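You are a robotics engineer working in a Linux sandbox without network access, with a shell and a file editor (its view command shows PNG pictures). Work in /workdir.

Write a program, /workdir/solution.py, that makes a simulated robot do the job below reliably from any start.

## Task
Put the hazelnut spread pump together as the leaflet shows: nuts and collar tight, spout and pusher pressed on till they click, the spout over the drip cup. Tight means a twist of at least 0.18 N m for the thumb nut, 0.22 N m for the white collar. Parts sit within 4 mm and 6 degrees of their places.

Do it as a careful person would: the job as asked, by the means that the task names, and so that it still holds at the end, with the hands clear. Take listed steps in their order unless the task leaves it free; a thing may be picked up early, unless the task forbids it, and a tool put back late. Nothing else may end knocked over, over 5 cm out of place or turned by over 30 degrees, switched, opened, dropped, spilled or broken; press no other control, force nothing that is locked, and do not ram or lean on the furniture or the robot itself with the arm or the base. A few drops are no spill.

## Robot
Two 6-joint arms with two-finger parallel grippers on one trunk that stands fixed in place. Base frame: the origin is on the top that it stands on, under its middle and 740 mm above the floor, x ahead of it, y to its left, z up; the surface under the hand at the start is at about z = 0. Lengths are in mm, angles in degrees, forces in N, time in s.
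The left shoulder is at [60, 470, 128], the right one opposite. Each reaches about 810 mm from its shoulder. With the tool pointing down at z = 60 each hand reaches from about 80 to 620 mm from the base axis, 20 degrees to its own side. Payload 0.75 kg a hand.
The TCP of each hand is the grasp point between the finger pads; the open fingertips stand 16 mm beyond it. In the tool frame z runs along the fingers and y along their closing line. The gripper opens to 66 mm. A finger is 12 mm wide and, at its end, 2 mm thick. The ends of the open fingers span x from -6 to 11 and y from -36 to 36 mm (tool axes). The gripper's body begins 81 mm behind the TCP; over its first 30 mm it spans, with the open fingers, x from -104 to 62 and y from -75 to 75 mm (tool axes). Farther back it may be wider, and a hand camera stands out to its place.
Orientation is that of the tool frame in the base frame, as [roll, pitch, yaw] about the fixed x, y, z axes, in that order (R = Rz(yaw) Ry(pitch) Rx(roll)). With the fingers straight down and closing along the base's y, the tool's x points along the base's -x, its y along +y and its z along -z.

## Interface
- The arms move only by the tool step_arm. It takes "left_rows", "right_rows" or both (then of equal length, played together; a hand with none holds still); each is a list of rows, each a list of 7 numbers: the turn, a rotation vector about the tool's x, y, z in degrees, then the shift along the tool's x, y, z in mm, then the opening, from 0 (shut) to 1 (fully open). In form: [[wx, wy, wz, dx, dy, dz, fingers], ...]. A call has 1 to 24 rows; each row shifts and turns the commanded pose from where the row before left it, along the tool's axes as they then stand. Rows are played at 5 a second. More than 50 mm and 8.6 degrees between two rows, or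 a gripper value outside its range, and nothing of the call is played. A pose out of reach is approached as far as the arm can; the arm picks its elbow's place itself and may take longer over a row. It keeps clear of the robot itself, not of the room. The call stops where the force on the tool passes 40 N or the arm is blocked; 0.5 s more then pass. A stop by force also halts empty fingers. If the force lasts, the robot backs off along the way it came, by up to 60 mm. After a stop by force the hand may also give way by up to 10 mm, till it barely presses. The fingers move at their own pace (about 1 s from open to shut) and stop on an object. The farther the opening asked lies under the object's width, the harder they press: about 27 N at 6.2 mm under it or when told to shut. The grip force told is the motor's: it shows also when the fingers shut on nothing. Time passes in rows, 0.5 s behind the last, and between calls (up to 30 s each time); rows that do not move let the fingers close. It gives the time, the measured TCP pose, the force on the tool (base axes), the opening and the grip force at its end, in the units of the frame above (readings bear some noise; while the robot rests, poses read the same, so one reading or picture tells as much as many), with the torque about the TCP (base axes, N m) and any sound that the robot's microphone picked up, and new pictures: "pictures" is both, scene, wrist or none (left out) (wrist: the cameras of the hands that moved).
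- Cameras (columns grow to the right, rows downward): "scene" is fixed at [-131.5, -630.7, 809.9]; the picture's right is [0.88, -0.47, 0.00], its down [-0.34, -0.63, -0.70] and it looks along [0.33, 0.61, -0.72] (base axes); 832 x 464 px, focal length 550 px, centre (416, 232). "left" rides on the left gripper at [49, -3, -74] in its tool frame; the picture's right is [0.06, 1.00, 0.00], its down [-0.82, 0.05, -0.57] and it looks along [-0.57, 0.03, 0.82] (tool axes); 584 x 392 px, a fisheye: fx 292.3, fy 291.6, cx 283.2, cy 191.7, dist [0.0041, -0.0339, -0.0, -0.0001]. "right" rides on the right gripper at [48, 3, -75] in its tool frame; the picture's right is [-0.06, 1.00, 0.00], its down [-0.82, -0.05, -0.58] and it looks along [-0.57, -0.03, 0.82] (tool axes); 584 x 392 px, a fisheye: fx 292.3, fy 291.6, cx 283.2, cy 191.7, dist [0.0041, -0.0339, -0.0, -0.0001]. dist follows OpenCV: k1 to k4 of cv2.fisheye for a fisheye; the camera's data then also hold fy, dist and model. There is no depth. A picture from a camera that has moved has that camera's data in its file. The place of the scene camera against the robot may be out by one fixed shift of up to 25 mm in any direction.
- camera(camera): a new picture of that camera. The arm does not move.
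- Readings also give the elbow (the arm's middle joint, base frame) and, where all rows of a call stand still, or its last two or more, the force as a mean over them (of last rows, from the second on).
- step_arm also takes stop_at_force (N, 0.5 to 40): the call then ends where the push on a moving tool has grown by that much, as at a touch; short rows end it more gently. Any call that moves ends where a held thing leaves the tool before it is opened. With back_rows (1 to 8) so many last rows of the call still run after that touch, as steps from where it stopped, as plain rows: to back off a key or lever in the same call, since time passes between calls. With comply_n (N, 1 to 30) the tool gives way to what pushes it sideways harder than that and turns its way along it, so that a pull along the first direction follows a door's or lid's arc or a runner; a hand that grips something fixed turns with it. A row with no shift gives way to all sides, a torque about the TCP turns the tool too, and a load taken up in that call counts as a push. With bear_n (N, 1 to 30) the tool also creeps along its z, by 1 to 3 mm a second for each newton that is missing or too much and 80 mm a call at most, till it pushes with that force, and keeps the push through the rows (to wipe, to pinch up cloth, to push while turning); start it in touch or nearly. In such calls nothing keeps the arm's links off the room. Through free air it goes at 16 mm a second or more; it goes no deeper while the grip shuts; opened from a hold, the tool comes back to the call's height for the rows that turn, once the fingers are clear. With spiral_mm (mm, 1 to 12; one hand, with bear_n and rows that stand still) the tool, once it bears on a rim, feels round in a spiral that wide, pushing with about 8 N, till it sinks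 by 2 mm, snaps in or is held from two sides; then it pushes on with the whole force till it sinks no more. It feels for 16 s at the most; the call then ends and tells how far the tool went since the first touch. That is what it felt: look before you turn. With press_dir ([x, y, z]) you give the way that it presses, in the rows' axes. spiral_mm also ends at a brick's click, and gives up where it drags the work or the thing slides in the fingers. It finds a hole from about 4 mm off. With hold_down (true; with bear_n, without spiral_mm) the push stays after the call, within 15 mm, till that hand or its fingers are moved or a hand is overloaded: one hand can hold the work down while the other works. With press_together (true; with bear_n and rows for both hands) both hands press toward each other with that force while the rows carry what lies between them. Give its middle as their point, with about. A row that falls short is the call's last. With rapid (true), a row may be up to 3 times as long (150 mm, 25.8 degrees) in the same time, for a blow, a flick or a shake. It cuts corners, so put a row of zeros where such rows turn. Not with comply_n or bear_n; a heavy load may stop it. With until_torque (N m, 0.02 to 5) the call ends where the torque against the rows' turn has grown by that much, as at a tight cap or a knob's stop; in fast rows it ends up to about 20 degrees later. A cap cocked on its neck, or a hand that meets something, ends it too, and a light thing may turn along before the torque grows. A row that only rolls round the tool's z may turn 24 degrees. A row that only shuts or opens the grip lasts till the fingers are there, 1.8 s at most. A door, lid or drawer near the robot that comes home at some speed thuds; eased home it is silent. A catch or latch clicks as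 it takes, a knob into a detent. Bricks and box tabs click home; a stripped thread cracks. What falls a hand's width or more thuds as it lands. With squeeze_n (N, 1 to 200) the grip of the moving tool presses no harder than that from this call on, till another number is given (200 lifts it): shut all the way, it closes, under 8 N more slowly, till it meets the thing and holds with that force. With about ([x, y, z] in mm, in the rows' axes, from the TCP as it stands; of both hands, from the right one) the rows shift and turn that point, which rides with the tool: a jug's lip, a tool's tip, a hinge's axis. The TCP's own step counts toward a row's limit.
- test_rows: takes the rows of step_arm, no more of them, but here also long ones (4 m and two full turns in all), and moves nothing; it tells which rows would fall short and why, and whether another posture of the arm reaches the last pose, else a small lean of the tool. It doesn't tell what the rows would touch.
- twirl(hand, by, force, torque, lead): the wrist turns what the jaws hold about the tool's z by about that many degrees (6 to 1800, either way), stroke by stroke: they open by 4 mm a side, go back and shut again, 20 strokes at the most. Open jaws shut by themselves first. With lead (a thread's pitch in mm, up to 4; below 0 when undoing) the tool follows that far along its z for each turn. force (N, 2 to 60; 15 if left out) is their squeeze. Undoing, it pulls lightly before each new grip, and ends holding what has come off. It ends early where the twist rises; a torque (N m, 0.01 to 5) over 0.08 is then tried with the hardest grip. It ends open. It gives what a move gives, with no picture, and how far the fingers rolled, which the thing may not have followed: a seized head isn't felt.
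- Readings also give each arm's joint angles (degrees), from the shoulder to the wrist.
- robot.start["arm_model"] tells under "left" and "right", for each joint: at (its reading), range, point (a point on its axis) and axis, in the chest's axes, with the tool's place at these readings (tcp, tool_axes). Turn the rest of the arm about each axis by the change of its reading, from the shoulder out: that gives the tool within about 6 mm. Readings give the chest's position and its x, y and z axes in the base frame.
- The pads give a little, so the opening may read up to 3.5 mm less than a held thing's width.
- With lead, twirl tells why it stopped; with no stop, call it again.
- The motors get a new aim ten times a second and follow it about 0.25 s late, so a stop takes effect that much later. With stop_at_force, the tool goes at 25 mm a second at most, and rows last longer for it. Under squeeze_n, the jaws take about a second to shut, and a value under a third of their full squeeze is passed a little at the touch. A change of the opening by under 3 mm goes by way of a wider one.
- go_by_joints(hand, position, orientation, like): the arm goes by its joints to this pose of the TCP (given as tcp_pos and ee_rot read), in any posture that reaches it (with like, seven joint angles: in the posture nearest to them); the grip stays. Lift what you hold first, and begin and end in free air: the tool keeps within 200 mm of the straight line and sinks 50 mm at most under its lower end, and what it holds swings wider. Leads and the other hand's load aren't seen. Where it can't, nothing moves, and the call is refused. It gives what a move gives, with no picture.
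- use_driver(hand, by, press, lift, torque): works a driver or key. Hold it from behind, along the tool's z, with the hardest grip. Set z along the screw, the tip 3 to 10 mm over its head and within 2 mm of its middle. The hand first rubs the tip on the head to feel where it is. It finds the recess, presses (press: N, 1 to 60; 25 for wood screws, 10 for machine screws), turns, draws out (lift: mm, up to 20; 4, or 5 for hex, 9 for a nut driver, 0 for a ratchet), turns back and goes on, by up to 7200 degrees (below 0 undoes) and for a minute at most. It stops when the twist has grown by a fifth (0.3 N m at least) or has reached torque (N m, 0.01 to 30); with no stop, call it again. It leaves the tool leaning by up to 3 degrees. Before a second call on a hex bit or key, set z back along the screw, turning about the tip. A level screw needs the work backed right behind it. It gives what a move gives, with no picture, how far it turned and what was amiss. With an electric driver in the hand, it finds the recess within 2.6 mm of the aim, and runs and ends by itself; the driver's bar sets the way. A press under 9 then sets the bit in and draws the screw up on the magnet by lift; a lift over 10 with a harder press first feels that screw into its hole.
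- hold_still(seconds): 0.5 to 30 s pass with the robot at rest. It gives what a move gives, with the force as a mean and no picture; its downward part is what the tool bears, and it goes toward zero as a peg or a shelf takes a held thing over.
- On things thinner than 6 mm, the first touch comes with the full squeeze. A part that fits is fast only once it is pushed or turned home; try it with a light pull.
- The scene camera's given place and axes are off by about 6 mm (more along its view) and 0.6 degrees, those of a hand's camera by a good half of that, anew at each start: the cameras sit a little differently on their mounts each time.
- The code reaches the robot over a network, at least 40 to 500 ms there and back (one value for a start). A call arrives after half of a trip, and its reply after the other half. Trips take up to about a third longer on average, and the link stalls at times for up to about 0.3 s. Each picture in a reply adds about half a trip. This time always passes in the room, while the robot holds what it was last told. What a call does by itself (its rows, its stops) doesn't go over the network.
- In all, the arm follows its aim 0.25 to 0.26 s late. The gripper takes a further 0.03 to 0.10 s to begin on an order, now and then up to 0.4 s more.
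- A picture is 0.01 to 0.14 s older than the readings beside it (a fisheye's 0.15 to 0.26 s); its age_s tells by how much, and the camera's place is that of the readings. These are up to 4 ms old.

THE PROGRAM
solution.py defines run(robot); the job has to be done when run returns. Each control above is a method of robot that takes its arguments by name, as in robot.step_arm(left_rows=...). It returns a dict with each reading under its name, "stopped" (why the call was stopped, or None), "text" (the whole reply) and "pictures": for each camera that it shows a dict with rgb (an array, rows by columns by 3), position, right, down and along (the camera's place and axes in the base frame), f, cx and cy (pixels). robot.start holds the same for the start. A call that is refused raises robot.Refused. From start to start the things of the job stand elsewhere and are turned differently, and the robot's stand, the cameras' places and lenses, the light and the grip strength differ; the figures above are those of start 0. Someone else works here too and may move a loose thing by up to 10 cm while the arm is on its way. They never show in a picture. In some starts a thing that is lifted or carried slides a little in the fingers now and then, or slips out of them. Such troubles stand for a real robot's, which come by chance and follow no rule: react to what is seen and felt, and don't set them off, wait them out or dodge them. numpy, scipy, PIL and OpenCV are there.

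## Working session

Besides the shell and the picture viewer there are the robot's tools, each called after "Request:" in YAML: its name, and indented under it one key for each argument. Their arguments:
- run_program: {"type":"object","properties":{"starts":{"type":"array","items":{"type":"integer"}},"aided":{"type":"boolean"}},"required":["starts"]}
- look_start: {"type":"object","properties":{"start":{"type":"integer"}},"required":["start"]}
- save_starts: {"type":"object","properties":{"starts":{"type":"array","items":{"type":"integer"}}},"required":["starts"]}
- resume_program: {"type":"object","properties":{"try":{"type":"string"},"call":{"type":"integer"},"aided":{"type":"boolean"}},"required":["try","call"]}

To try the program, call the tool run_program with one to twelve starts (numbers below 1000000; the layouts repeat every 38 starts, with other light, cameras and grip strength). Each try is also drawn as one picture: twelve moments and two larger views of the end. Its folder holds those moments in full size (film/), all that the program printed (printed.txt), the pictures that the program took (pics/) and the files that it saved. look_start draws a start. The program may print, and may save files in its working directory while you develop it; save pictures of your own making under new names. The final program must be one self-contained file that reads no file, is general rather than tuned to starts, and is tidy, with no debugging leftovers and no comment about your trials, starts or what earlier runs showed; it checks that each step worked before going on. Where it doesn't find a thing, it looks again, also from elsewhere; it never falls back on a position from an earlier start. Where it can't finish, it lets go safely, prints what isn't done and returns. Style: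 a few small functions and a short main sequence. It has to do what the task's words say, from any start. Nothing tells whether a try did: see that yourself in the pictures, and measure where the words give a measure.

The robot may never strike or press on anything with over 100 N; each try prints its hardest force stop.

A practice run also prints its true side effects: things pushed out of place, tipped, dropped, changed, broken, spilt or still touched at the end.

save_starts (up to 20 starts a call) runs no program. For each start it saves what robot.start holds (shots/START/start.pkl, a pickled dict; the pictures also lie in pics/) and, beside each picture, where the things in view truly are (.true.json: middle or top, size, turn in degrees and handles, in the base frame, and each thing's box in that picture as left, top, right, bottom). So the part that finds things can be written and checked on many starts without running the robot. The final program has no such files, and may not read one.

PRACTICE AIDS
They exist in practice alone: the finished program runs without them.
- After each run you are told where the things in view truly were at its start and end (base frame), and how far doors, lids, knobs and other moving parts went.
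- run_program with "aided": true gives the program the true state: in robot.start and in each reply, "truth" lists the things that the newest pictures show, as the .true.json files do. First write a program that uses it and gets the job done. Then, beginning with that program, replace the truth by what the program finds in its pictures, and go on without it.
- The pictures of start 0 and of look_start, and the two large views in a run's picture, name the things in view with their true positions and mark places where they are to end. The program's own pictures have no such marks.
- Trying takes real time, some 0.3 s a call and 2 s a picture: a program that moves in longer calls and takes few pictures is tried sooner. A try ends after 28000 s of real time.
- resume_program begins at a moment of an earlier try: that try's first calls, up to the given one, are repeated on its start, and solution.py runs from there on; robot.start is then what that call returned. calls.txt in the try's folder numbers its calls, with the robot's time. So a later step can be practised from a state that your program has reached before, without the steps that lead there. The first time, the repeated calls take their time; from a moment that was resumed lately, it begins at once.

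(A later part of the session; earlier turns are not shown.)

```bash
cd /workdir; cat src/a_geometry.py src/b_things.py src/c_camera.py
```

```text
"""Puts the hazelnut spread pump together as its leaflet shows.

The hand cameras survey the table and calibrate the arms. Then each part is
found, gripped, measured in the fingers, brought to its place and checked there.
Lengths are in mm, angles in degrees; a pose is a 4 x 4 matrix.
"""
import collections
import contextlib
import functools
import itertools

import cv2
import numpy as np
from numpy.linalg import inv, norm
from scipy.optimize import least_squares
from scipy.spatial.transform import Rotation


class Trouble(Exception):
    """A step did not work out."""


# ---------------------------------------------------------------- poses and arms

SIDES = {"left": 1, "right": -1}
UPPER_ARM, FOREARM, WRIST, CRANK = 305.94, 300.0, 199.7, 11.31
JOINT_RANGE = np.array([(-175, 175), (-104, 70), (2, 178), (-175, 175), (-105, 126), (-175, 175)])


def shift(x=0.0, y=0.0, z=0.0):
    pose = np.tile(np.eye(4), np.broadcast(x, y, z).shape + (1, 1))
    pose[..., 0, 3], pose[..., 1, 3], pose[..., 2, 3] = x, y, z
    return pose


def turn(axis, angle):
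    i, j = {"x": (1, 2), "y": (2, 0), "z": (0, 1)}[axis]
    pose, angle = np.tile(np.eye(4), np.shape(angle) + (1, 1)), np.radians(angle)
    pose[..., i, i] = pose[..., j, j] = np.cos(angle)
    pose[..., j, i], pose[..., i, j] = np.sin(angle), -np.sin(angle)
    return pose


def as_pose(steps):
    """Rotation vector and shift (six numbers) to a pose."""
    steps = np.array(steps, float)
    pose = shift(*steps[..., 3:].T)
    pose[..., :3, :3] = Rotation.from_rotvec(steps[..., :3], degrees=True).as_matrix()
    return pose


def as_steps(pose):
    return np.concatenate([Rotation.from_matrix(pose[..., :3, :3]).as_rotvec(degrees=True), pose[..., :3, 3]], -1)


def carry(pose, points):
    return np.asarray(points, float) @ np.swapaxes(pose[..., :3, :3], -1, -2) + (
        pose[:3, 3] if pose.ndim == 2 else pose[..., None, :3, 3])


def unit(vectors):
    return vectors / (norm(vectors, axis=-1, keepdims=True) + 1e-12)


def grid(*axes):
    return [a.ravel() for a in np.meshgrid(*axes, indexing="ij")]


def links(side, joints):
    """Poses of the elbow, the wrist and the tool."""
    q = np.moveaxis(np.asarray(joints, float), -1, 0)
    elbow = shift(60, 470 * side, 128) @ turn("z", -side * q[0]) @ turn("y", q[1]) @ shift(60, 0, 300)
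    wrist = elbow @ turn("y", q[2]) @ turn("z", -side * q[3]) @ shift(z=FOREARM) @ turn("y", q[4])
    return elbow, wrist, wrist @ turn("z", -side * q[5]) @ shift(z=WRIST)


def joints_for(side, tool):
    """Joint angles (elbow up) for tool poses, and the wrist's distance from the shoulder."""
    x, y, z = np.moveaxis(tool[..., :3, 3] - WRIST * tool[..., :3, 2] - (60, 470 * side, 128), -1, 0)
    reach = np.sqrt(x * x + y * y + z * z)
    d = np.clip(reach, 20, UPPER_ARM + FOREARM - 0.5)
    heading = np.degrees(np.arctan2(y, x))
    lean = np.degrees(np.arctan2(np.hypot(x, y), z) - np.arccos((UPPER_ARM**2 + d * d - FOREARM**2) / (2 * UPPER_ARM * d)))
    bend = 180 - np.degrees(np.arccos((UPPER_ARM**2 + FOREARM**2 - d * d) / (2 * UPPER_ARM * FOREARM)))
    rest = turn("y", -lean - bend) @ turn("z", -heading) @ tool
    wrist = np.degrees([-side * np.arctan2(rest[..., 1, 2], rest[..., 0, 2]), np.arccos(np.clip(rest[..., 2, 2], -1, 1)),
                        -side * np.arctan2(rest[..., 2, 1], -rest[..., 2, 0])])
    return np.stack([-side * heading, lean - CRANK, bend + CRANK, *wrist], -1), reach


class Arm:
    """An arm's kinematics, with the errors of its readings as far as they are known."""

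    def __init__(self, name, reply):
        self.name, self.side, self.reply = name, SIDES[name], reply
        self.shoulder = np.array([60.0, 470 * self.side, 128])
        self.errors = np.zeros(12)  # six joint offsets, the base's shift, the camera's turn
        picture = reply["pictures"][name]
        camera = shift(*picture["position"])
        camera[:3, :3] = Rotation.from_matrix(np.array([picture[k] for k in ("right", "down", "along")]).T).as_matrix()
        self.sighted = inv(self.reading()) @ camera

    def reading(self):
        pose = shift(*self.reply[self.name + "_tcp_pos"])
        pose[:3, :3] = Rotation.from_euler("xyz", self.reply[self.name + "_ee_rot"], degrees=True).as_matrix()
        return pose

    def joints(self):
        return joints_for(self.side, self.reading())[0]

    def gap(self):
        return self.reply[self.name + "_finger_gap"]

    def tool(self, joints=None):
        joints = self.joints() if joints is None else joints
        return shift(*self.errors[6:9]) @ links(self.side, joints + self.errors[:6])[2]

    def solve(self, tool):
        joints, reach = joints_for(self.side, shift(*-self.errors[6:9]) @ tool)
        return joints - self.errors[:6], reach

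    def mount(self):
        return shift(z=8) @ as_pose([*self.errors[9:], 0, 0, -8]) @ self.sighted
# ---------------------------------------------------------------- things

def stretch(start, end, count):
    """Points along a line, each with the step that it stands for."""
    step = (np.array(end, float) - start) / count
    return np.hstack([start + np.outer(np.arange(count) + 0.5, step), np.tile(step, (count, 1))])


def rim(size, height):
    """Points and steps around a circle (size is its radius) or a rectangle (its half widths)."""
    if np.isscalar(size):
        count = int(24 + size)
        angle = np.arange(count) * 2 * np.pi / count
        x, y, step = size * np.cos(angle), size * np.sin(angle), 2 * np.pi / count
        return np.c_[x, y, 0 * x + height, -y * step, x * step, 0 * x]
    corners = np.array([(1, 1, 1), (-1, 1, 1), (-1, -1, 1), (1, -1, 1)]) * (*size, height)
    return np.vstack([stretch(corners[i - 1], corners[i], int(8 + size[1 - i % 2] / 4)) for i in range(4)])


class Solid:
    """A cylinder, a box or (without height) a ball, along the z of its place. Without a colour it shows no edges."""

    def __init__(self, colour, size, low, high, bore=0, place=np.eye(4)):
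        self.colour, self.size, self.low, self.high, self.bore, self.place = colour, size, low, high, bore, place
        self.round, self.ball = np.isscalar(size), low == high
        self.rims = [rim(size, low), rim(size, high)] + ([rim(bore, high)] if bore else [])

    def edges(self, eye):
        """Points and steps along the edges and, as seen from the eye, the outline."""
        if self.ball:
            to_eye = eye - (0, 0, self.low)
            share = min(self.size**2 / (to_eye @ to_eye), 0.9)
            facing = turn("z", np.degrees(np.arctan2(eye[1], eye[0]))) @ turn("y", np.degrees(np.arccos(unit(to_eye)[2])))
            outline = rim(self.size * np.sqrt(1 - share), share * norm(to_eye))
            return np.hstack([carry(shift(z=self.low) @ facing, outline[:, :3]), outline[:, 3:] @ facing[:3, :3].T])
        if self.round:
            angles = np.arctan2(eye[1], eye[0]) + np.arccos(min(1, self.size / (np.hypot(*eye[:2]) + 1e-9))) * np.array([1, -1])
            feet = self.size * np.c_[np.cos(angles), np.sin(angles)]
        else:
            feet = np.array([(1, 1), (-1, 1), (-1, -1), (1, -1)]) * self.size
        count = int(4 + (self.high - self.low) / 5)
        return np.vstack(self.rims + [stretch((*foot, self.low), (*foot, self.high), count) for foot in feet])

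    def hides(self, eye, points):
        """Which points it hides from the eye."""
        way = points - eye + 1e-9

        def between(axis, low, high):
            a, b = (low - eye[axis]) / way[:, axis], (high - eye[axis]) / way[:, axis]
            return np.minimum(a, b), np.maximum(a, b)

        def within(size, margin):
            if np.isscalar(size):
                a, b = (way[:, :2] ** 2).sum(1), way[:, :2] @ eye[:2]
                root = np.sqrt(np.maximum(b * b - a * (eye[:2] @ eye[:2] - (size + margin) ** 2), 0))
                return (-b - root) / a, (-b + root) / a
            (a, b), (c, d) = (between(i, -size[i] - margin, size[i] + margin) for i in (0, 1))
            return np.maximum(a, c), np.minimum(b, d)

        core = 0.65 * self.size if self.ball else -0.1
        (a, b), (c, d) = within(core if self.ball else self.size, -0.1), between(2, self.low - core, self.high + core)
        enters, leaves = np.maximum(np.maximum(a, c), 0), np.minimum(np.minimum(b, d), 1 - 0.3 / norm(way, axis=1))
        a, b = within(self.bore, 0.1) if self.bore else (1, 0)
        return (leaves > enters + 1e-6) & ~((a <= enters) & (b >= leaves))

    def distance(self, points):
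        """How far points lie outside of it (negative inside), its bore counting as filled."""
        x, y, z = np.moveaxis(points, -1, 0)
        if self.ball:
            return np.sqrt(x * x + y * y + (z - self.low) ** 2) - self.size
        outside = [np.hypot(x, y) - self.size] if self.round else [abs(x) - self.size[0], abs(y) - self.size[1]]
        outside.append(np.maximum(self.low - z, z - self.high))
        return np.sqrt(sum(np.maximum(o, 0) ** 2 for o in outside)) + np.minimum(np.max(outside, 0), 0)


STUDS = [shift(x=72), shift(x=-72)]
SHAPES = {
    "housing": [Solid("light", (88, 66), 0, 82.5, 50.5), Solid("light", (42, 38), 0, 9, (36.5, 29), shift(y=-102)),
                Solid("light", (60, 0.1), 37, 73, 0, shift(y=-66)), Solid(None, 51, 0, 13)]
    + [Solid("light", *size, 0, stud) for stud in STUDS for size in ((8, 82.5, 105), (2.8, 105, 127))],
    "drip cup": [Solid("dark", (34, 26.2), 0, 17.8)],
    "liner": [Solid("yellow", 48.75, 0, 93, 46.9)],
    "cover": [Solid("dark", (88, 52), 0, 5.8), Solid("dark", 20.6, 11.3, 23, 16.8), Solid(None, 19.5, 5.8, 11.3, 16.8)]
    + [Solid("dark", 3.65, 5.6, 5.81, 0, stud) for stud in STUDS],
    "thumb nut": [Solid("yellow", 13.6, 5.3, 16, 3.2), Solid("yellow", 10.4, 0, 5.3)],
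    "barrel": [Solid("light", 16, 2, 108), Solid("light", 20.7, 108, 122, 13.8), Solid(None, 14, 0, 2)],
    "ball": [Solid("light", 7.8, 8, 8)],
    "spring": [Solid("light", 11.8, 3, 69.7, 10.2), Solid(None, 11.8, 0, 3, 10.2)],
    "piston": [Solid("blue", 12.3, 0, 17.1), Solid("light", 5.9, 17.1, 91.5)],
    "collar": [Solid("light", 27.1, 0, 28, 6.45)],
    "portion ring": [Solid("red", 11.9, 0, 15.9, 6.35)],
    "spout": [Solid("light", 13.4, 0, 25.4), Solid("light", 5, 25.4, 37), Solid(None, 4.8, 0, 20, 0, shift(y=-102)),
              Solid("light", 4.85, 13.4, 102, 0, shift(z=18.2) @ turn("x", 90.4))],
    "pusher": [Solid("brown", 20, 7.2, 17.2), Solid("brown", 10, 0, 7.2)],
    "block": [Solid("light", (120, 30), 0, 28)]
    + [Solid("dark", size, 27.8, 28.01, 0, shift(x)) for x, size in ((-90, 17), (-25, 13), (35, 13))],
    "leaflet": [Solid("light", (210, 1.5), 0, 305, 0, shift(y=-95) @ turn("x", -30)), Solid("light", (210, 96), 0, 3.5)],
    "stand": [Solid("dark", 52, 0, 110), Solid("dark", 24, 0, 520, 0, shift(z=107) @ turn("y", -18.5))]
    + [Solid("dark", *size, 0, shift(60, y)) for y in (470, -470) for size in ((105, 0, 25), (65, 25, 190))],
}


class Thing:
    """Something that stands on the table, sits on another thing or is held in a hand."""

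    def __init__(self, name, pose=None):
        self.name, self.solids, self.base, self.place, self.seat = name, SHAPES[name], None, pose, None
        self.coloured = [s for s in self.solids if s.colour]
        self.hull = np.vstack([carry(s.place, s.edges(np.array([1e4, 0, 0]))[:, :3]) for s in self.solids])
        self.middle = (self.hull.min(0) + self.hull.max(0)) / 2
        self.radius = norm(self.hull - self.middle, axis=1).max()
        self.round = all(s.round and np.allclose(s.place, np.eye(4)) for s in self.solids)

    @property
    def pose(self):
        return self.place if self.base is None else self.base.pose @ self.place

    def put(self, pose, base=None):
        self.base, self.place = base, pose if base is None else inv(base.pose) @ pose

    def centre(self):
        return carry(self.pose, self.middle)

    def resting(self, tilt):
        """Its pose when it rests on the table at that tilt, its middle over the origin."""
        pose = turn("x", tilt) @ shift(*-self.middle)
        return shift(z=-carry(pose, self.hull)[:, 2].min()) @ pose

    def rides_on(self, other):
        return self is other or self.base is other

    def edges(self, eye):
        found = []
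        for solid in self.coloured:
            pose = self.pose @ solid.place
            edges = solid.edges(carry(inv(pose), eye))
            found.append(np.hstack([carry(pose, edges[:, :3]), edges[:, 3:] @ pose[:3, :3].T]))
        return np.vstack(found)

    def hides(self, eye, points):
        to_centre, hidden = self.centre() - eye, np.zeros(len(points), bool)
        near = norm(np.cross(unit(points - eye), to_centre), axis=1) < self.radius
        for solid in self.solids if near.any() else ():
            back = inv(self.pose @ solid.place)
            hidden[near] |= solid.hides(carry(back, eye), carry(back, points[near]))
        return hidden

    def distance(self, points):
        return np.min([s.distance(carry(inv(self.pose @ s.place), points)) for s in self.solids], 0)
# ---------------------------------------------------------------- pictures

FINGER_OUTLINE = np.array([(-28, 7, -56), (-2.4, -0.1, 15.7), (7.5, -0.1, 15.7), (7.5, 1.3, 15.7),
                           (19.5, 22, -38), (25.5, 25, -44), (25.5, 120, -44)])
FINGER_EDGES = np.array([[(7.5, -0.1, 15.7), (-2.4, -0.1, 15.7)], [(-2.4, -0.1, 15.7), (-17.6, 4.15, -26.7)],
                         [(7.5, 1.28, 15.7), (12.9, 13.6, -11.7)]])


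COLOURS = {"table": [(0, 0, 0), (0.02, 0, 0.04), (-0.01, 0, -0.04)], "light": [(0.12, -0.1, 0.03), (0.1, -0.08, -0.005)],
           "dark": [(0.12, -0.08, -0.06), (0.06, -0.02, -0.12)], "yellow": [(0.22, -0.45, -0.02), (0.45, -1.1, 0)],
           "red": [(0.55, -0.08, -0.03), (1, -0.15, -0.06)], "brown": [(0.4, -0.28, -0.04)], "blue": [(-0.2, 0.35, -0.04)]}


def lookup(image, pixels):
    flat = pixels.reshape(-1, 2).astype(np.float32)
    padded = np.resize(flat, (len(flat) // 1000 + 1, 1000, 2))
    values = cv2.remap(image, padded, None, cv2.INTER_LINEAR)
    return values.reshape(-1, *image.shape[2:])[:len(flat)].reshape(pixels.shape[:-1] + image.shape[2:])


FINE, COARSE = 0.6, 1.5


def slopes(rgb, blur):
    lab = cv2.GaussianBlur(cv2.cvtColor(rgb.astype(np.float32) / 255, cv2.COLOR_RGB2Lab), (0, 0), blur)
    dx, dy = (cv2.Sobel(lab, cv2.CV_32F, i, 1 - i) / 8 for i in (1, 0))
    return np.dstack([(dx * dx).sum(2), (dy * dy).sum(2), 2 * (dx * dy).sum(2)])


def contrast(slope, pixels, normals):
    """How much more the colour changes across an edge than along it."""
    xx, yy, xy = np.moveaxis(lookup(slope, pixels), -1, 0)
    nx, ny = normals[..., 0], normals[..., 1]
    across = np.maximum(xx * nx * nx + yy * ny * ny + xy * nx * ny, 0)
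    return np.maximum(np.sqrt(across) - np.sqrt(np.maximum(xx + yy - across, 0)), 0)


def nearest_edges(slope, pixels, normals, spread):
    """The way from each pixel to the likeliest edge along its normal, and that edge's weight."""
    way = np.arange(-3 * spread, 3 * spread + 0.01, 0.5 if spread > 1 else 0.25)
    sharp = contrast(slope, pixels[:, None] + way[:, None] * normals[:, None], normals[:, None])
    merit = sharp / (sharp + 6) * np.exp(-(way / spread) ** 2 / 4)
    merit[:, 1:-1] *= (sharp[:, 1:-1] >= sharp[:, :-2]) & (sharp[:, 1:-1] >= sharp[:, 2:])
    merit[:, [0, -1]] = 0
    best = merit.argmax(1)
    near = sharp**4 * (abs(way - way[best, None]) < 1.3) + 1e-12
    peak = sharp[np.arange(len(best)), best] * (best > 0)
    return (near * way).sum(1) / near.sum(1), (peak / (peak + 2)) ** 2


class Shot:
    """A hand camera's picture with the arm's state when it was taken."""

    def __init__(self, arm, picture):
        self.arm, self.joints, self.gap, self.rgb = arm, arm.joints(), arm.gap(), picture["rgb"]
        self.focal, self.centre = np.array([picture["f"], picture["fy"]]), np.array([picture["cx"], picture["cy"]])
        self.lens = [*picture["dist"][::-1], 1]
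        self.error = np.eye(4)
        self.mask_fingers()

    @functools.lru_cache(16)
    def slopes(self, blur):
        return slopes(self.rgb, blur)

    def camera(self):
        return self.error @ self.arm.tool(self.joints) @ self.arm.mount()

    def pixels(self, points):
        """Where points, given in the camera's frame, show."""
        off = np.hypot(points[..., 0], points[..., 1]) + 1e-9
        angle = np.minimum(np.arctan2(off, points[..., 2]), 1.5)
        return points[..., :2] * (angle * np.polyval(self.lens, angle**2) / off)[..., None] * self.focal + self.centre

    def rays(self, pixels):
        flat = (pixels - self.centre) / self.focal
        angle = seen = norm(flat, axis=-1, keepdims=True)
        for _ in range(6):
            angle = seen / np.polyval(self.lens, angle**2)
        return np.concatenate([unit(flat) * np.sin(angle), np.cos(angle)], -1)

    def edge_pixels(self, points, tangents):
        """Pixels of edge points, the edges' normals there and the length that each point stands for."""
        pixels = self.pixels(points)
        along = (self.pixels(points + 0.01 * tangents) - pixels) * 100
        return pixels, unit(along)[..., ::-1] * (-1, 1), norm(along, axis=-1)

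    def outline(self, things, scene):
        """The points of these things' edges that show: owners, points (camera's frame), pixels, normals, weights."""
        camera = self.camera()
        edges = [thing.edges(camera[:3, 3]) for thing in things]
        owners, edges = np.repeat(np.arange(len(things)), [len(e) for e in edges]), np.vstack(edges)
        points = carry(inv(camera), edges[:, :3])
        pixels, normals, lengths = self.edge_pixels(points, edges[:, 3:] @ camera[:3, :3])
        shows = (lookup(self.clear, pixels) > 0) & (points[:, 2] > 20)
        for thing in scene:
            shows[shows] = ~thing.hides(camera[:3, 3], edges[shows, :3])
        return owners[shows], points[shows], pixels[shows], normals[shows], np.minimum(lengths[shows] / 3, 2)

    def tints(self):
        """Red and blue against green, and the brightness, as logarithms."""
        red, green, blue = np.log(cv2.GaussianBlur(self.rgb, (0, 0), 0.7) + np.float32(4)).transpose(2, 0, 1)
        return np.dstack([red - green, blue - green, 0.08 * green])

    def colours(self):
        """For each pixel, which of the COLOURS it has, counting from 1; 0 where the fingers hide it."""
        usual = np.float32([t for tints in COLOURS.values() for t in tints])
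        numbers = np.repeat(np.arange(len(COLOURS)) + 1, [len(tints) for tints in COLOURS.values()])
        likeness = (self.tints() - self.arm.table_tint) @ usual.T - (usual**2).sum(1) / 2
        return (numbers[likeness.argmax(2)] * self.clear).astype(np.uint8)

    def mask_fingers(self):
        rows, columns = np.indices(self.rgb.shape[:2])
        hidden = (np.hypot(columns - self.centre[0], rows - self.centre[1]) > 1.04 * self.focal[0]).astype(np.uint8)
        for side in (1, -1):
            corners = (FINGER_OUTLINE + (0, self.gap / 2, 0)) * (1, side, 1)
            outline = self.pixels(carry(inv(self.arm.mount()), np.vstack(np.linspace(corners[:-1], corners[1:], 12, axis=1))))
            cv2.fillPoly(hidden, [np.vstack([outline, (outline[-1, 0], 900), (outline[0, 0], 900)]).round().astype(np.int32)], 1)
        hidden[[0, -1]] = hidden[:, [0, -1]] = 1
        self.clear = 1 - cv2.dilate(hidden, np.ones((5, 5)))


def sight_camera(arm, shots):
    """Finds the camera's place on the gripper from the edges of the fingers."""
    shot, ends = shots[0], FINGER_EDGES + (0, np.median([s.gap for s in shots]) / 2, 0)
    ends = np.vstack([ends, ends * (1, -1, 1)])
    counts = (8, 30, 30) * 2
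    points = np.vstack([a + np.outer(np.linspace(0.1, 0.9, n), b - a) for (a, b), n in zip(ends, counts)])
    tangents = np.repeat(ends[:, 1] - ends[:, 0], counts, 0)
    usual = np.median([s.rgb for s in shots], 0)
    fine, coarse = slopes(usual, FINE), slopes(usual, 2)
    view = inv(arm.sighted)
    normals = shot.edge_pixels(carry(view, points), tangents @ view[:3, :3].T)[1]
    tries = np.array(grid([0], [0], [0], *[np.arange(-15, 15.1, 1.25)] * 3)).T
    merit = contrast(coarse, shot.pixels(carry(view @ as_pose(tries), points)), normals)
    steps = tries[np.sqrt(merit).sum(1).argmax()]
    for spread in (3, 2, 1, 1):
        def place(x):
            return shot.pixels(carry(view @ as_pose(x), points))
        way, weight = nearest_edges(fine, place(steps), normals, spread)
        edges = place(steps) + way[:, None] * normals
        steps = least_squares(lambda x: np.r_[((place(x) - edges) * normals).sum(1) * weight, 2 * x[:3]],
                              steps, loss="cauchy", f_scale=0.4 * spread).x
    arm.sighted = inv(as_pose(steps)) @ arm.sighted
    for shot in shots:
        shot.mask_fingers()


def table_tint(shots):
    """The commonest tint of what lies between the arms."""
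    tints = []
    for shot in shots:
        pixels = shot.pixels(carry(inv(shot.camera()), np.c_[(*grid(range(50, 500, 15), range(-450, 451, 15), [0]),)]))
        tints.append(lookup(shot.tints(), pixels)[lookup(shot.clear, pixels) > 0])
    return np.median(np.vstack(tints), 0)


ERROR_SPREAD = np.array([1, 0.5, 0.5, 2.5, 2.5, 2.5, 5, 5, 1, 0.3, 0.3, 0.3])


def shared_features(shots):
    """Pairs of pictures and the rays, in their cameras' frames, to spots that both show."""
    sift, found, pairs = cv2.SIFT_create(contrastThreshold=0.02), [], []
    for shot in shots:
        mask = cv2.erode(shot.clear, np.ones((11, 11)))
        spots, looks = sift.detectAndCompute(cv2.cvtColor(shot.rgb, cv2.COLOR_RGB2GRAY), mask)
        found.append((shot.rays(np.array([s.pt for s in spots]).reshape(-1, 2) - 0.25), looks))
    for (i, (rays_i, looks_i)), (j, (rays_j, looks_j)) in itertools.combinations(enumerate(found), 2):
        if min(len(rays_i), len(rays_j)) > 1:
            pairs += [(i, j, rays_i[a.queryIdx], rays_j[a.trainIdx])
                      for a, b in cv2.BFMatcher().knnMatch(looks_i, looks_j, 2) if a.distance < 0.7 * b.distance]
    return [np.array(column) for column in zip(*pairs)]


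def calibrate(arms, shots):
    """Finds the errors of the arms' readings: with them, the rays to each shared spot meet."""
    first, second, rays_a, rays_b = shared_features(shots)

    def misses(errors):
        for arm, own in zip(arms, errors.reshape(2, -1)):
            arm.errors = own
        cameras = np.array([shot.camera() for shot in shots])
        a, b = (np.einsum("nij,nj->ni", cameras[k, :3, :3], rays) for k, rays in ((first, rays_a), (second, rays_b)))
        base = cameras[second, :3, 3] - cameras[first, :3, 3]
        a_side, b_side = np.cross(a, base), np.cross(b, base)
        return 290 * (a_side * b).sum(1) / np.sqrt((a_side**2 + b_side**2).sum(1) + 1)

    errors, prior = np.zeros(24), np.diag(np.tile(ERROR_SPREAD, 2) ** -2.0) * 10
    for spread in np.repeat([16, 8, 4, 2, 1.2], 3):
        miss = misses(errors)
        slope = np.array([misses(errors + e) - miss for e in np.eye(24) * 0.01]) * 100
        weighted = slope / (1 + (miss / spread) ** 2) ** 2 / spread**2
        errors = errors - np.linalg.solve(weighted @ slope.T + prior, weighted @ miss + prior @ errors)
    return np.mean(abs(misses(errors)) < 1.5)
```

```bash
cd /workdir; cat src/d_finding.py
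```

```text
# ---------------------------------------------------------------- measuring and finding

ON_TABLE = (0.01, 0.01, 30, 30, 30, 0.01)
CAMERA_SLACK = (0.04, 0.04, 0.04, 0.2, 0.2, 0.2)
RIGID = (0.001,) * 6
CELL, LEVELS = 4, (4, 12, 22, 45, 75, 105, 180)
TILTS = {"barrel": (0, 87.4), "spring": (0, 90), "piston": (0, 94.8), "thumb nut": (0, 90), "portion ring": (0, 90)}


def edge_terms(shot, things, scene, pivots, moved, spread):
    """How far the edges in a shot lie from those of the things, and how that changes with steps about the pivots."""
    owners, points, pixels, normals, weights = shot.outline(things, scene)
    way, sharp = nearest_edges(shot.slopes(FINE), pixels, normals, spread)
    slope = ((shot.pixels(points + 0.01 * np.eye(3)[:, None]) - pixels) * normals).sum(2).T * 100
    columns = []
    for back, signs in zip([*inv(pivots) @ shot.camera(), np.eye(4)], moved + [[-1] * len(things)]):
        along = slope @ back[:3, :3].T * np.array(signs)[owners, None]
        columns += [np.radians(np.cross(carry(back, points), along)), along]
    return np.hstack(columns), way, weights * sharp


def fit(shots, scene, loose, slack=RIGID, passes=(4, 2.5, 1.5, 1, 1)):
    """Moves the loose things (thing, pivot, spread of its six steps) till their edges lie on those in the shots."""
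    movers, pivots, spreads = map(list, zip(*loose))
    things = [t for t in scene if any(t.rides_on(m) for m in movers)]
    moved = [[t.rides_on(m) for t in things] for m in movers]
    starts, errors = [(m.place, m.place @ inv(m.pose)) for m in movers], [s.error for s in shots]
    frames = np.array(pivots + [s.camera() for s in shots])
    prior = np.diag(np.concatenate(spreads + list(np.broadcast_to(slack, (len(shots), 6)))) ** -2.0)
    steps, shared = np.zeros(len(prior)), 6 * len(movers)
    for spread in passes:
        terms, change = [edge_terms(shot, things, scene, pivots, moved, spread) for shot in shots], np.zeros(len(prior))
        for _ in range(3):
            firmness, pull = prior.copy(), -prior @ steps
            for k, (slope, way, weights) in enumerate(terms):
                own = np.r_[:shared, shared + 6 * k + np.arange(6)]
                weighted = slope.T * weights / (1 + ((way - slope @ change[own]) / (0.5 * spread + 0.1)) ** 2) ** 2
                firmness[np.ix_(own, own)] += weighted @ slope
                pull[own] += weighted @ way
            change = np.linalg.solve(firmness, pull)
        steps += change
        moves = frames @ as_pose(steps.reshape(-1, 6)) @ inv(frames)
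        for mover, (place, to_base), move in zip(movers, starts, moves):
            mover.place = to_base @ move @ inv(to_base) @ place
        for shot, error, move in zip(shots, errors, moves[len(movers):]):
            shot.error = move @ error
    return np.sqrt(np.diag(inv(firmness))).reshape(-1, 6)


def slide(thing, shots, scene, moves):
    """Moves the thing by that one of the moves which puts its edges on the most contrast."""
    merit = np.zeros(len(moves))
    for shot in shots:
        _, points, _, normals, weights = shot.outline([t for t in scene if t.rides_on(thing)], scene)
        few = slice(None, None, 1 + len(points) // 150)
        pixels = shot.pixels(carry(inv(shot.camera()) @ moves @ shot.camera(), points[few]))
        sharp = contrast(shot.slopes(COARSE), pixels, normals[few])
        merit += (sharp / (sharp + 2) * lookup(shot.clear, pixels)) @ weights[few] * few.step
    thing.put(moves[merit.argmax()] @ thing.pose, thing.base)


def match(thing, shots, scene, trust=0):
    """The share of the thing's edges that the shots show where they should be; with trust, few edges tell little."""
    found, total = trust / 2, trust + 5
    for shot in shots:
        _, _, pixels, normals, weights = shot.outline([t for t in scene if t.rides_on(thing)], scene)
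        way, sharp = nearest_edges(shot.slopes(FINE), pixels, normals, 1)
        found, total = found + (weights * np.sqrt(sharp) * np.exp(-way**2 / 2)).sum(), total + weights.sum()
    return found / total


def best_views(shots, point, count):
    """The shots that show a point from nearest."""
    def distance(shot):
        local = carry(inv(shot.camera()), point)
        return norm(local) + 500 * (lookup(shot.clear, shot.pixels(local[None]))[0] == 0)
    return sorted(shots, key=distance)[:count]


class Plan:
    """How many of the shots show each colour at the spots of level planes over the table."""

    def __init__(self, shots, low=(-200, -720), high=(860, 720)):
        self.shots, self.shares = shots, {}
        self.spots = x, y = np.mgrid[low[0]:high[0]:CELL, low[1]:high[1]:CELL]
        for level in LEVELS:
            spots, counts = np.float32(np.dstack([x, y, 0 * x + level, 0 * x + 1])), np.zeros((len(COLOURS) + 1, x.size))
            for shot in shots:
                points = cv2.transform(spots, inv(shot.camera())[:3])
                colours = cv2.remap(shot.colours, np.float32(shot.pixels(points)), None, cv2.INTER_NEAREST)
                counts[colours.ravel(), np.arange(x.size)] += (np.einsum("ijk,ijk->ij", points, points).ravel() / 300**2) ** -1.5
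            self.shares[level] = dict(zip(COLOURS, np.float32(counts[1:] / (counts[1:].sum(0) + 0.02)).reshape(-1, *x.shape)))

    def table(self):
        """The table top, as a flat box."""
        bare = cv2.morphologyEx(np.uint8(self.shares[LEVELS[0]]["table"] > 0.6), cv2.MORPH_OPEN, np.ones((7, 7)))
        _, patches, sizes, _ = cv2.connectedComponentsWithStats(bare)
        middle, size, angle = cv2.minAreaRect(np.float32(self.spots[:, patches == 1 + sizes[1:, -1].argmax()].T))
        return Solid("table", (size[0] / 2, size[1] / 2), -5000, 5000, 0, shift(*middle) @ turn("z", angle))

    def likeness(self, thing, stride):
        """For each shift of the thing from the origin: how far it has its colours there, and table around it."""
        reach = int(thing.radius / CELL / stride) + 4
        x, y = CELL * stride * np.mgrid[-reach:reach + 1, -reach:reach + 1]
        top, footprint, inside, around, areas = carry(thing.pose, thing.hull)[:, 2].max(), np.inf, [], [], []

        def mean(share, mask):
            return cv2.filter2D(share[::stride, ::stride], -1, np.float32(mask / mask.sum()), borderType=cv2.BORDER_CONSTANT)

        for level in [level for level in LEVELS if level < top + 1]:
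            points, shares = np.dstack([x, y, 0 * x + level]), self.shares[level]
            distances = np.array([s.distance(carry(inv(thing.pose @ s.place), points)) for s in thing.coloured])
            footprint = np.minimum(footprint, distances.min(0))
            for colour in {s.colour for s, d in zip(thing.coloured, distances) if d.min() < stride}:
                cut = distances[[s.colour == colour for s in thing.coloured]].min(0) < stride
                plain = colour in ("light", "dark")
                share = (0.5 * shares[colour] + 0.5 * (shares["light"] + shares["dark"])) if plain else shares[colour]
                inside.append(np.log(mean(share, cut) + 0.01))
                around.append(mean(shares["table"], abs(footprint - 9) < 5))
                areas.append(cut.sum() * (1 if plain else 4))
        return np.exp(2 * np.average(inside, 0, areas)) * (np.average(around, 0, areas) + 0.05)

    def guesses(self, thing, tilt):
        """Poses of the thing at that tilt with their likeness, the likeliest first."""
        found, rest, stride = [], thing.resting(tilt), 1 + int(thing.radius / 90)
        for yaw in [0] if thing.round and not tilt else np.arange(0, 360, 7.5 if thing.radius > 50 else 15):
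            thing.put(turn("z", yaw) @ rest)
            likeness = self.likeness(thing, stride)
            peaks = np.argwhere((likeness == cv2.dilate(likeness, np.ones((7, 7)))) & (likeness > 0.03))
            found += [(likeness[i, j], shift(*self.spots[:, i * stride, j * stride]) @ thing.pose) for i, j in peaks]
        return sorted(found, key=lambda guess: -guess[0])


def sideways(reach):
    return shift(*grid(*[np.linspace(-reach, reach, 15)] * 2))


def refit(thing, shots, scene, reach):
    """Fits a thing on the table to the shots, within some reach of where it is; gives how well it matches."""
    slide(thing, shots, scene, sideways(reach))
    fit(shots, scene, [(thing, shift(*thing.centre()), ON_TABLE)], passes=(4, 2.5, 1.5, 1))
    return match(thing, shots, scene)


def find(thing, plan, scene, table):
    """Puts the thing where colours and edges speak most for it; gives how well they do."""
    others, best = [t for t in scene if not t.rides_on(thing)], (0, thing.pose)
    for tilt in TILTS.get(thing.name, [0]):
        tried, first = [], 0
        for likeness, pose in plan.guesses(thing, tilt):
            hull = carry(pose, thing.hull[::7])
            core = hull.mean(0) + (hull - hull.mean(0)) * np.resize([1, 0.1, 0.4, 0.7], len(hull))[:, None]
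            if len(tried) > 5 or likeness < 0.45 * first:
                break
            if (any(norm(hull - h, axis=1).mean() < 0.3 * thing.radius + 8 for h in tried)
                    or np.mean(table.distance(carry(inv(table.place), hull)) > -12) > 0.35
                    or any(np.mean(t.distance(core) < 1) > 0.12 for t in others)):
                continue
            tried, first = tried + [hull], first or likeness
            thing.put(pose)
            merit = refit(thing, best_views(plan.shots, thing.centre(), 7), scene, 8 + thing.radius / 6)
            LOG.append((thing.name, tilt, likeness, merit, thing.pose))  # dev
            best = max(best, (merit * likeness**0.5, thing.pose), key=lambda b: b[0])
        if best[0] > 0.33:
            break
    thing.put(best[1])
    return best[0]
```

```bash
cd /workdir; cat src/e_hand.py src/f_planning.py
```

```text
# ---------------------------------------------------------------- moving a hand

WIDEST, FARTHEST, OVER_ALL = 66, 595, 170
SLACK = 3.2  # how far the shoulder may hang behind its aim at most
STIFFNESS = np.array([4, 4, 4, 1.5, 1.5, 1.5])  # N m a degree
REST = np.array([15.0, -25, 95, 5, 120, -45])
GRIP_POINT, WRIST_POINT = shift(1, 0, 8), (0, 0, -WRIST)
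BODY_BALLS = np.array([(0, y, -98, 26) for y in (-60, -30, 0, 30, 60)] + [(x, 0, -106, 28) for x in (-40, -62, -84)]
                      + [(48, 0, -86, 24), (0, 0, -135, 48), (0, 0, -185, 48)])


def raised(pose, height):
    return shift(z=height) @ pose


def swung(pose, pivot, point, way):
    """A pose turned about a pivot so that a point (both in its own frame) goes a short way."""
    pivot, point = carry(pose, [pivot, point])
    arm = point - pivot
    return shift(*pivot) @ as_pose([*np.degrees(np.cross(arm, way) / (arm @ arm)), 0, 0, 0]) @ shift(*-pivot) @ pose


def blend(start, end, shares):
    """Poses on the straight way from one pose to another."""
    poses = start @ as_pose(np.outer(shares, as_steps(inv(start) @ end) * (1, 1, 1, 0, 0, 0)))
    poses[:, :3, 3] += np.outer(shares, end[:3, 3] - start[:3, 3])
    return poses


def rows_needed(start, end, pace):
    steps = as_steps(inv(start) @ end)
    return max(norm(steps[:3]) / 8, norm(steps[3:]) / pace)


def finger_balls(gap):
    """Balls (x, y, z and radius in the tool's frame) along the outer edges of the fingers."""
    back, across, side = grid([0, 9, 20, 33, 47, 60, 73], [0, 0.5, 1], [1, -1])
    x = (1 - across) * (-2.4 - 0.36 * back) + across * (7.5 + 0.28 * back)
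    return np.c_[x, side * (gap / 2 + 1.3 + 0.43 * back), 15.7 - back, back / 9]


class Hand(Arm):
    """An arm that moves. It is sent to a goal (joint angles) plus a bias that makes up for the joints' give."""

    def __init__(self, robot, name):
        super().__init__(name, robot.start)
        self.robot, self.other, self.load, self.opening, self.clicks = robot, self, None, WIDEST, 0
        self.aim = self.reading()
        self.start_anew()

    @property
    def pose(self):
        return self.tool()

    def meant(self):
        return self.tool(self.goal)

    def push(self):
        """How hard the hand bears down, beyond the joints' friction."""
        return self.reply.get(self.name + "_mean force", self.reply[self.name + "_ft_force"])[2] - 3.5

    def twist(self):
        """The torque against a right-hand turn about the tool's z."""
        return -np.dot(self.reply[self.name + "_ft_torque"], self.reading()[:3, 2])

    def spans(self, part):
        width = GRIPS[part.name].width
        return max(width - 4, 0.9) < self.gap() < width + 5

    def holds(self):
        return self.load is not None and self.spans(self.load)

    def call(self, control, **arguments):
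        self.reply = self.other.reply = getattr(self.robot, control)(**arguments)
        self.clicks += "click" in self.reply["text"]

    def start_anew(self):
        """Goes on from where the hand is, with a bias that keeps it from hanging below its goal."""
        self.goal, self.bias, self.slack = self.joints(), np.array([0, -SLACK, 0, 0, 0, 0]), SLACK

    def fix_aim(self):
        """Gives the arm its commanded pose outright, as rows only change it. To be done in free air."""
        aim = links(self.side, self.goal + self.bias)[2]
        angles = Rotation.from_matrix(aim[:3, :3]).as_euler("xyz", degrees=True)
        with contextlib.suppress(self.robot.Refused):
            self.call("go_by_joints", hand=self.name, position=aim[:3, 3].tolist(), orientation=angles.tolist(),
                      like=self.reply[self.name + "_joint angles"])
            self.aim = aim

    def send(self, steps, still, **options):
        """Plays steps; tells whether they got to the end or were stopped by the torque asked for."""
        rows = [[*map(float, step), self.opening / WIDEST] for step in steps + [np.zeros(6)] * still]
        for first in range(0, len(rows), 24):
            self.call("step_arm", **{self.name + "_rows": rows[first:first + 24]}, **options)
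            if why := self.reply["stopped"]:
                self.aim, self.other.aim, self.goal = self.reading(), self.other.reading(), self.joints()
                if "torque" not in why:
                    raise Trouble(why)
                self.play([self.goal], still=0)
                return False
        return True

    def play(self, path, still=2):
        """Takes the joints along a path."""
        steps = []
        for self.goal in path:
            aim = links(self.side, self.goal + self.bias)[2]
            for pose in blend(self.aim, aim, np.linspace(0, 1, int(rows_needed(self.aim, aim, 48) / 1.03) + 2)[1:]):
                steps.append(as_steps(inv(self.aim) @ pose))
                self.aim = pose
        self.send(steps, still)

    def roll(self, by, pace=24, still=1, **options):
        """Turns the last joint alone."""
        count = int(abs(by) / pace) + 1
        self.goal, self.aim = self.goal - (0, 0, 0, 0, 0, self.side * by), self.aim @ turn("z", by)
        return self.send([(0, 0, by / count, 0, 0, 0)] * count, still, **options)

    def grip(self, opening, squeeze=200):
        self.opening = min(opening, WIDEST)
        self.send([], 1, squeeze_n=squeeze)

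    def arc(self, start, end):
        """A path on which all joints turn evenly."""
        rough = self.tool(np.linspace(start, end, 9))
        count = max(sum(rows_needed(a, b, 40) for a, b in zip(rough, rough[1:])), abs(end - start).max() / 7)
        return np.linspace(start, end, int(count * 1.1) + 2)[1:]

    def rise(self, pose, height, pace=30):
        """A path straight up from a pose, drawn in toward the shoulder where it would be out of reach."""
        poses = raised(pose, np.linspace(0, height, int(height / pace) + 2))
        wrist = poses[:, :3, 3] - WRIST * poses[:, :3, 2] - self.shoulder
        inward = np.minimum(np.sqrt((FARTHEST + 4) ** 2 - wrist[:, 2] ** 2) / norm(wrist[:, :2], axis=1) - 1, 0)
        poses[:, :2, 3] += wrist[:, :2] * inward[:, None]
        return np.clip(self.solve(poses)[0], *(JOINT_RANGE + (2, -2)).T)

    def lift(self, height):
        self.start_anew()
        self.play(self.rise(self.pose, height, 14)[1:], still=3)

    def nudge(self, pose, tip, drop, gain, force=0):
        """Goes so far down, or bears down so much harder. With a gain, it also makes up for the error of the tip (a point
        in the tool's frame) sideways from a pose; as the large joints stick, the wrist alone does that for the last mm."""
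        now, here = self.joints(), self.pose
        level = raised(pose, (carry(here, tip) - carry(pose, tip))[2])
        off = (carry(here, WRIST_POINT) - carry(level, WRIST_POINT)) * (1, 1, 0)
        level = swung(level, tip, WRIST_POINT, unit(off) * min(norm(off), 2.5))
        end = self.solve(raised(blend(here, level, [gain])[0], -drop))[0]
        levers = (carry(here, tip) - carry(self.tool(now + np.eye(6)), [tip])[:, 0])[:, 2] / np.radians(1000)
        self.bias += self.goal - now + force * levers / STIFFNESS
        if abs(end[1] - now[1]) > 0.1 and self.push() < 3:
            self.bias[1] = min(self.bias[1], -self.slack) if end[1] < now[1] else max(self.bias[1], -0.8)
        self.play(np.linspace(now, end, int(rows_needed(here, self.tool(end), 7)) + 2)[1:])
        if self.joints()[1] < now[1] - 0.1:
            self.slack = (self.joints() - self.goal - self.bias)[1]

    def settle(self, pose, tips=GRIP_POINT[None, :3, 3], near=0.5):
        """Comes down to a pose in steps, till the tips (points in the tool's frame) are there."""
        for count in range(24):
            miss = carry(self.pose, tips) - carry(pose, tips)
            aside, above = norm(miss[:, :2], axis=1).max(), miss[:, 2].mean()
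            note("      settle", count, miss.mean(0), as_steps(inv(pose) @ self.pose)[:3], self.joints() - self.goal - self.bias, self.push(), quiet=True)  # dev
            if aside < near * (1 + count / 8) and -2.5 < above < 1.3:
                return note("settled", count, aside, above, as_steps(inv(pose) @ self.pose)[:3])  # dev
                return
            drop = max(0.7 * above, above - 8, 2) if above > 1.3 else min(above, -4) if above < -2.5 else 0
            self.nudge(pose, tips.mean(0), drop, 1 if drop > 6 else 0.7)
        if aside > 4 * near or abs(above) > 4:
            raise Trouble("the hand does not come to rest at its place")

    def look(self):
        return Shot(self, self.robot.camera(camera=self.name)["pictures"][self.name])
# ---------------------------------------------------------------- planning

TURNS, LEANS = np.arange(0, 360, 10), np.array([0, 8, 16, 24, 32, 40, 48, 60, 75, 90, -8, -16, -24, -32, -40, -48])
WORK_RANGE = np.array([(-25, 125), (-60, 66), (6, 165), (-120, 120), (15, 122), (-171, 171)])
APPROACH_GAP, RELEASE_GAP = 18, 10
Grip = collections.namedtuple("Grip", "height width wall", defaults=[0])
Move = collections.namedtuple("Move", "cost hand grip end")
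GRIPS = {"drip cup": Grip(12.5, 2.4, (26.5, 34)), "liner": Grip(79, 2.6, 47.8), "cover": Grip(17, 43), "thumb nut": Grip(12.5, 26.3),
         "barrel": Grip(118, 40.5), "ball": Grip(11, 15.5), "spring": Grip(60, 23), "piston": Grip(80, 11.5), "collar": Grip(18, 54),
         "portion ring": Grip(12.5, 23.5), "spout": Grip(36, 10), "pusher": Grip(14, 39.5)}


def grips_of(part):
    """The tool's poses in a part's frame, by turn about the part's axis and by lean, and what speaks against each."""
    height, width, wall = GRIPS[part.name]
    turns, leans, sides = np.meshgrid(TURNS, LEANS, [1, -1] if wall else [0], indexing="ij")
    off = np.resize(wall, 2)[turns // 90 % 2] * sides
    poses = (turn("z", turns) @ shift(0, off, height + np.minimum(abs(leans), 40) / 20) @ turn("y", 180 - leans)
             @ shift(z=-3.5 * (leans > 50)) @ inv(GRIP_POINT))
    cost = (leans / np.where(leans > 0, 24, 12)) ** 2 + np.where((turns % 90 > 0) & (not np.isscalar(wall)), np.inf, 0)
    balls = BODY_BALLS if wall else np.vstack([BODY_BALLS, finger_balls(width + 4)])
    for solid in part.solids:
        cost[(solid.distance(carry(inv(solid.place) @ poses, balls[:, :3])) < balls[:, 3]).any(-1)] = np.inf
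    return poses.reshape(len(TURNS), -1, 4, 4), cost.reshape(len(TURNS), -1)


class Bench:
    """The robot's hands and all that is known of the table."""

    def __init__(self, robot):
        self.robot, self.hands = robot, [Hand(robot, name) for name in SIDES]
        self.hands[0].other, self.hands[1].other = self.hands[::-1]
        self.scene, self.table, self.surveys = [Thing("stand", np.eye(4))], None, 0

    def named(self, name):
        return [thing for thing in self.scene if thing.name == name]

    @property
    def housing(self):
        return self.named("housing")[0]

    def clearance(self, hand, joints, gap, apart=None, load=()):
        """How near the arm, with points of a load in the tool's frame, comes to anything at each of these joint angles."""
        elbow, wrist, tool = shift(*hand.errors[6:9]) @ np.array(links(hand.side, joints + hand.errors[:6]))
        balls = np.vstack([finger_balls(gap), BODY_BALLS] + [(*point, 3) for point in load])
        forearm = np.linspace(elbow[:, :3, 3], wrist[:, :3, 3], 6, axis=1)
        points, radii = np.hstack([carry(tool, balls[:, :3]), forearm]), np.r_[balls[:, 3], [45] * 6]
        walls = np.where(points[..., 0] > 100, 60 - self.table.distance(carry(inv(self.table.place), points)), 99)
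        room = np.minimum(3 * points[..., 2] - 2 * radii, walls)
        for thing in self.scene:
            near = norm(points - thing.centre(), axis=-1) < thing.radius + 90
            if thing is not apart and near.any():
                room[near] = np.minimum(room[near], thing.distance(points[near]))
        return (room - radii).min(1)

    def strain(self, hand, part, tools, lift, gap, slant=0.15):
        """What speaks against each of these tool poses, to be reached from so much above; infinite where one won't do."""
        cost = np.where(abs(tools[..., 2, 1]) < slant, 0.0, np.inf)
        for height in (lift, lift / 2, 0):
            joints, reach = hand.solve(raised(tools, height))
            cost[((joints < WORK_RANGE[:, 0]) | (joints > WORK_RANGE[:, 1])).any(-1) | (reach > FARTHEST)] = np.inf
            left = np.isfinite(cost)
            if left.any():
                room = self.clearance(hand, joints[left], gap, part)
                cost[left] += (np.where(room < -4, np.inf, 3 / (1 + room.clip(0)) - 5 * room.clip(None, 0)) + (np.maximum(reach[left] - 555, 0) / 45) ** 2
                               + (joints[left, 3] / 120) ** 2 + (joints[left, 5] / 250) ** 2)
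        return cost

    def choose_grip(self, part, start, end, lift):
        """The best Move of a part from one pose to another, or to one that looks alike."""
        grips, cost = grips_of(part)
        width, best = GRIPS[part.name].width, Move(np.inf, None, None, None)
        alike = range(len(TURNS)) if part.round else [0] if part.name == "spout" else [0, len(TURNS) // 2]
        for hand in self.hands:
            taking = cost + self.strain(hand, part, start @ grips, 45, min(width + APPROACH_GAP, WIDEST))
            if np.isfinite(taking).any():
                leaving = self.strain(hand, part, end @ grips, lift, min(width + RELEASE_GAP, WIDEST))
                both = np.array([taking + np.roll(leaving, -k, 0) for k in alike])
                k, i, j = np.unravel_index(both.argmin(), both.shape)
                if both.min() < best.cost:
                    best = Move(both.min(), hand, grips[i, j], end @ turn("z", TURNS[alike[k]]))
        return best

    def free_spots(self, part):
        """Upright poses on the table with room around them, first those that both hands reach well."""
        spots = np.transpose(grid(np.arange(100, 501, 25), np.arange(-400, 401, 25), [12]))
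        room = np.min([t.distance(spots) for t in self.scene if not t.rides_on(part)]
                      + [-self.table.distance(carry(inv(self.table.place), spots))], 0)
        middle = part.middle * (1, 1, 0)
        spots = spots[room > norm((part.hull - middle)[:, :2], axis=1).max() + 25]
        while len(spots):
            spot = spots[norm((spots - (230, 0, 12)) * (1, 1.5, 0), axis=1).argmin()]
            spots = spots[norm(spots - spot, axis=1) > 70]
            for yaw in [0] if part.round else range(0, 360 if part.name == "spout" else 180, 60):
                yield shift(*spot[:2]) @ turn("z", yaw) @ shift(*-middle)

    def choose_ferry(self, part, end, lift):
        """The first Move of two that take a part to a pose by way of the table."""
        best, least = Move(np.inf, None, None, None), np.inf
        for count, spot in enumerate(self.free_spots(part)):
            if least < 6 + count / 2:
                break
            if (move := self.choose_grip(part, part.pose, spot, 45)).cost < least:
                if (cost := move.cost + self.choose_grip(part, spot, end, lift).cost) < least:
                    best, least = move, cost
        return best._replace(cost=least)

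    def choose_stroke(self, part):
        """The hand, its pose in the part's frame and the rolls from there, for turning a part about its axis."""
        best, rolls, (height, width, _) = (0, None, None, None), np.arange(-150, 151, 10), GRIPS[part.name]
        seat = self.housing.pose @ part.seat
        for hand, lean, aside in itertools.product(self.hands, range(0, 43, 3), (0, 30, -30)):
            x, y, _ = carry(inv(seat), hand.shoulder)
            middle = (turn("z", np.degrees(np.arctan2(-y, -x)) + aside) @ shift(z=height + lean / 20)
                      @ turn("y", 180 - lean) @ shift(z=-GRIP_POINT[2, 3]))
            fine = np.isfinite(self.strain(hand, part, seat @ middle @ turn("z", rolls), 8, width + RELEASE_GAP, 0.27))
            first, last = rolls[~fine & (rolls <= 0)].max(initial=-160) + 10, rolls[~fine & (rolls >= 0)].min(initial=160) - 10
            if first <= -20 <= 20 <= last and (merit := (last - first) / (1 + lean / 10 + abs(aside) / 200)) > best[0]:
                best = merit, hand, middle, (first, last)
        if not best[0]:
            raise Trouble(f"no hand can turn the {part.name}")
        return best[1:]

    def go_to(self, hand, pose):
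        """Takes a hand to a pose, or somewhat above it, over everything; the other hand makes room."""
        if abs(hand.other.goal - REST).max() > 1:
            self.park(hand.other)
        across = self.way_across(hand, pose)
        hand.play(np.vstack([across, hand.rise(pose, max(hand.tool(across[-1])[2, 3] - pose[2, 3], 0))[-2::-1]]), still=3)

    def way_across(self, hand, pose):
        """Takes a hand up; gives its path from there to above a pose."""
        hand.start_anew()
        load = carry(hand.load.place, hand.load.hull[::9]) if hand.load else np.zeros((0, 3))
        low, ways = np.vstack([finger_balls(hand.gap())[:, :3], BODY_BALLS[:, :3] * 1.2, load]), []
        for height, tuck in itertools.product(OVER_ALL + np.arange(0, 161, 40), (0, 0.5, 1)):
            up, down = (hand.rise(p, max(height - carry(p, low)[:, 2].min(), 0)) for p in (hand.pose, pose))
            between = (up[-1] + down[-1]) / 2
            between += tuck * (REST - between) * (0, 1, 1, 0, 1, 0)
            across = np.vstack([hand.arc(up[-1], between), hand.arc(between, down[-1])])
            ways.append((self.clearance(hand, np.vstack([up[-1:], across]), hand.gap(), hand.load, load).min(), up, across))
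            if ways[-1][0] > 25:
                break
        room, up, across = max(ways, key=lambda way: way[0])
        if room < 25: note("travel", hand.name, len(ways), room)  # dev
        if room < 3:
            raise Trouble("there is no free way for the hand")
        hand.play(up[1:], still=0)
        hand.fix_aim()
        return across

    def park(self, hand):
        across = self.way_across(hand, hand.tool(REST))
        hand.play(np.vstack([across, hand.arc(across[-1], REST)]))
```

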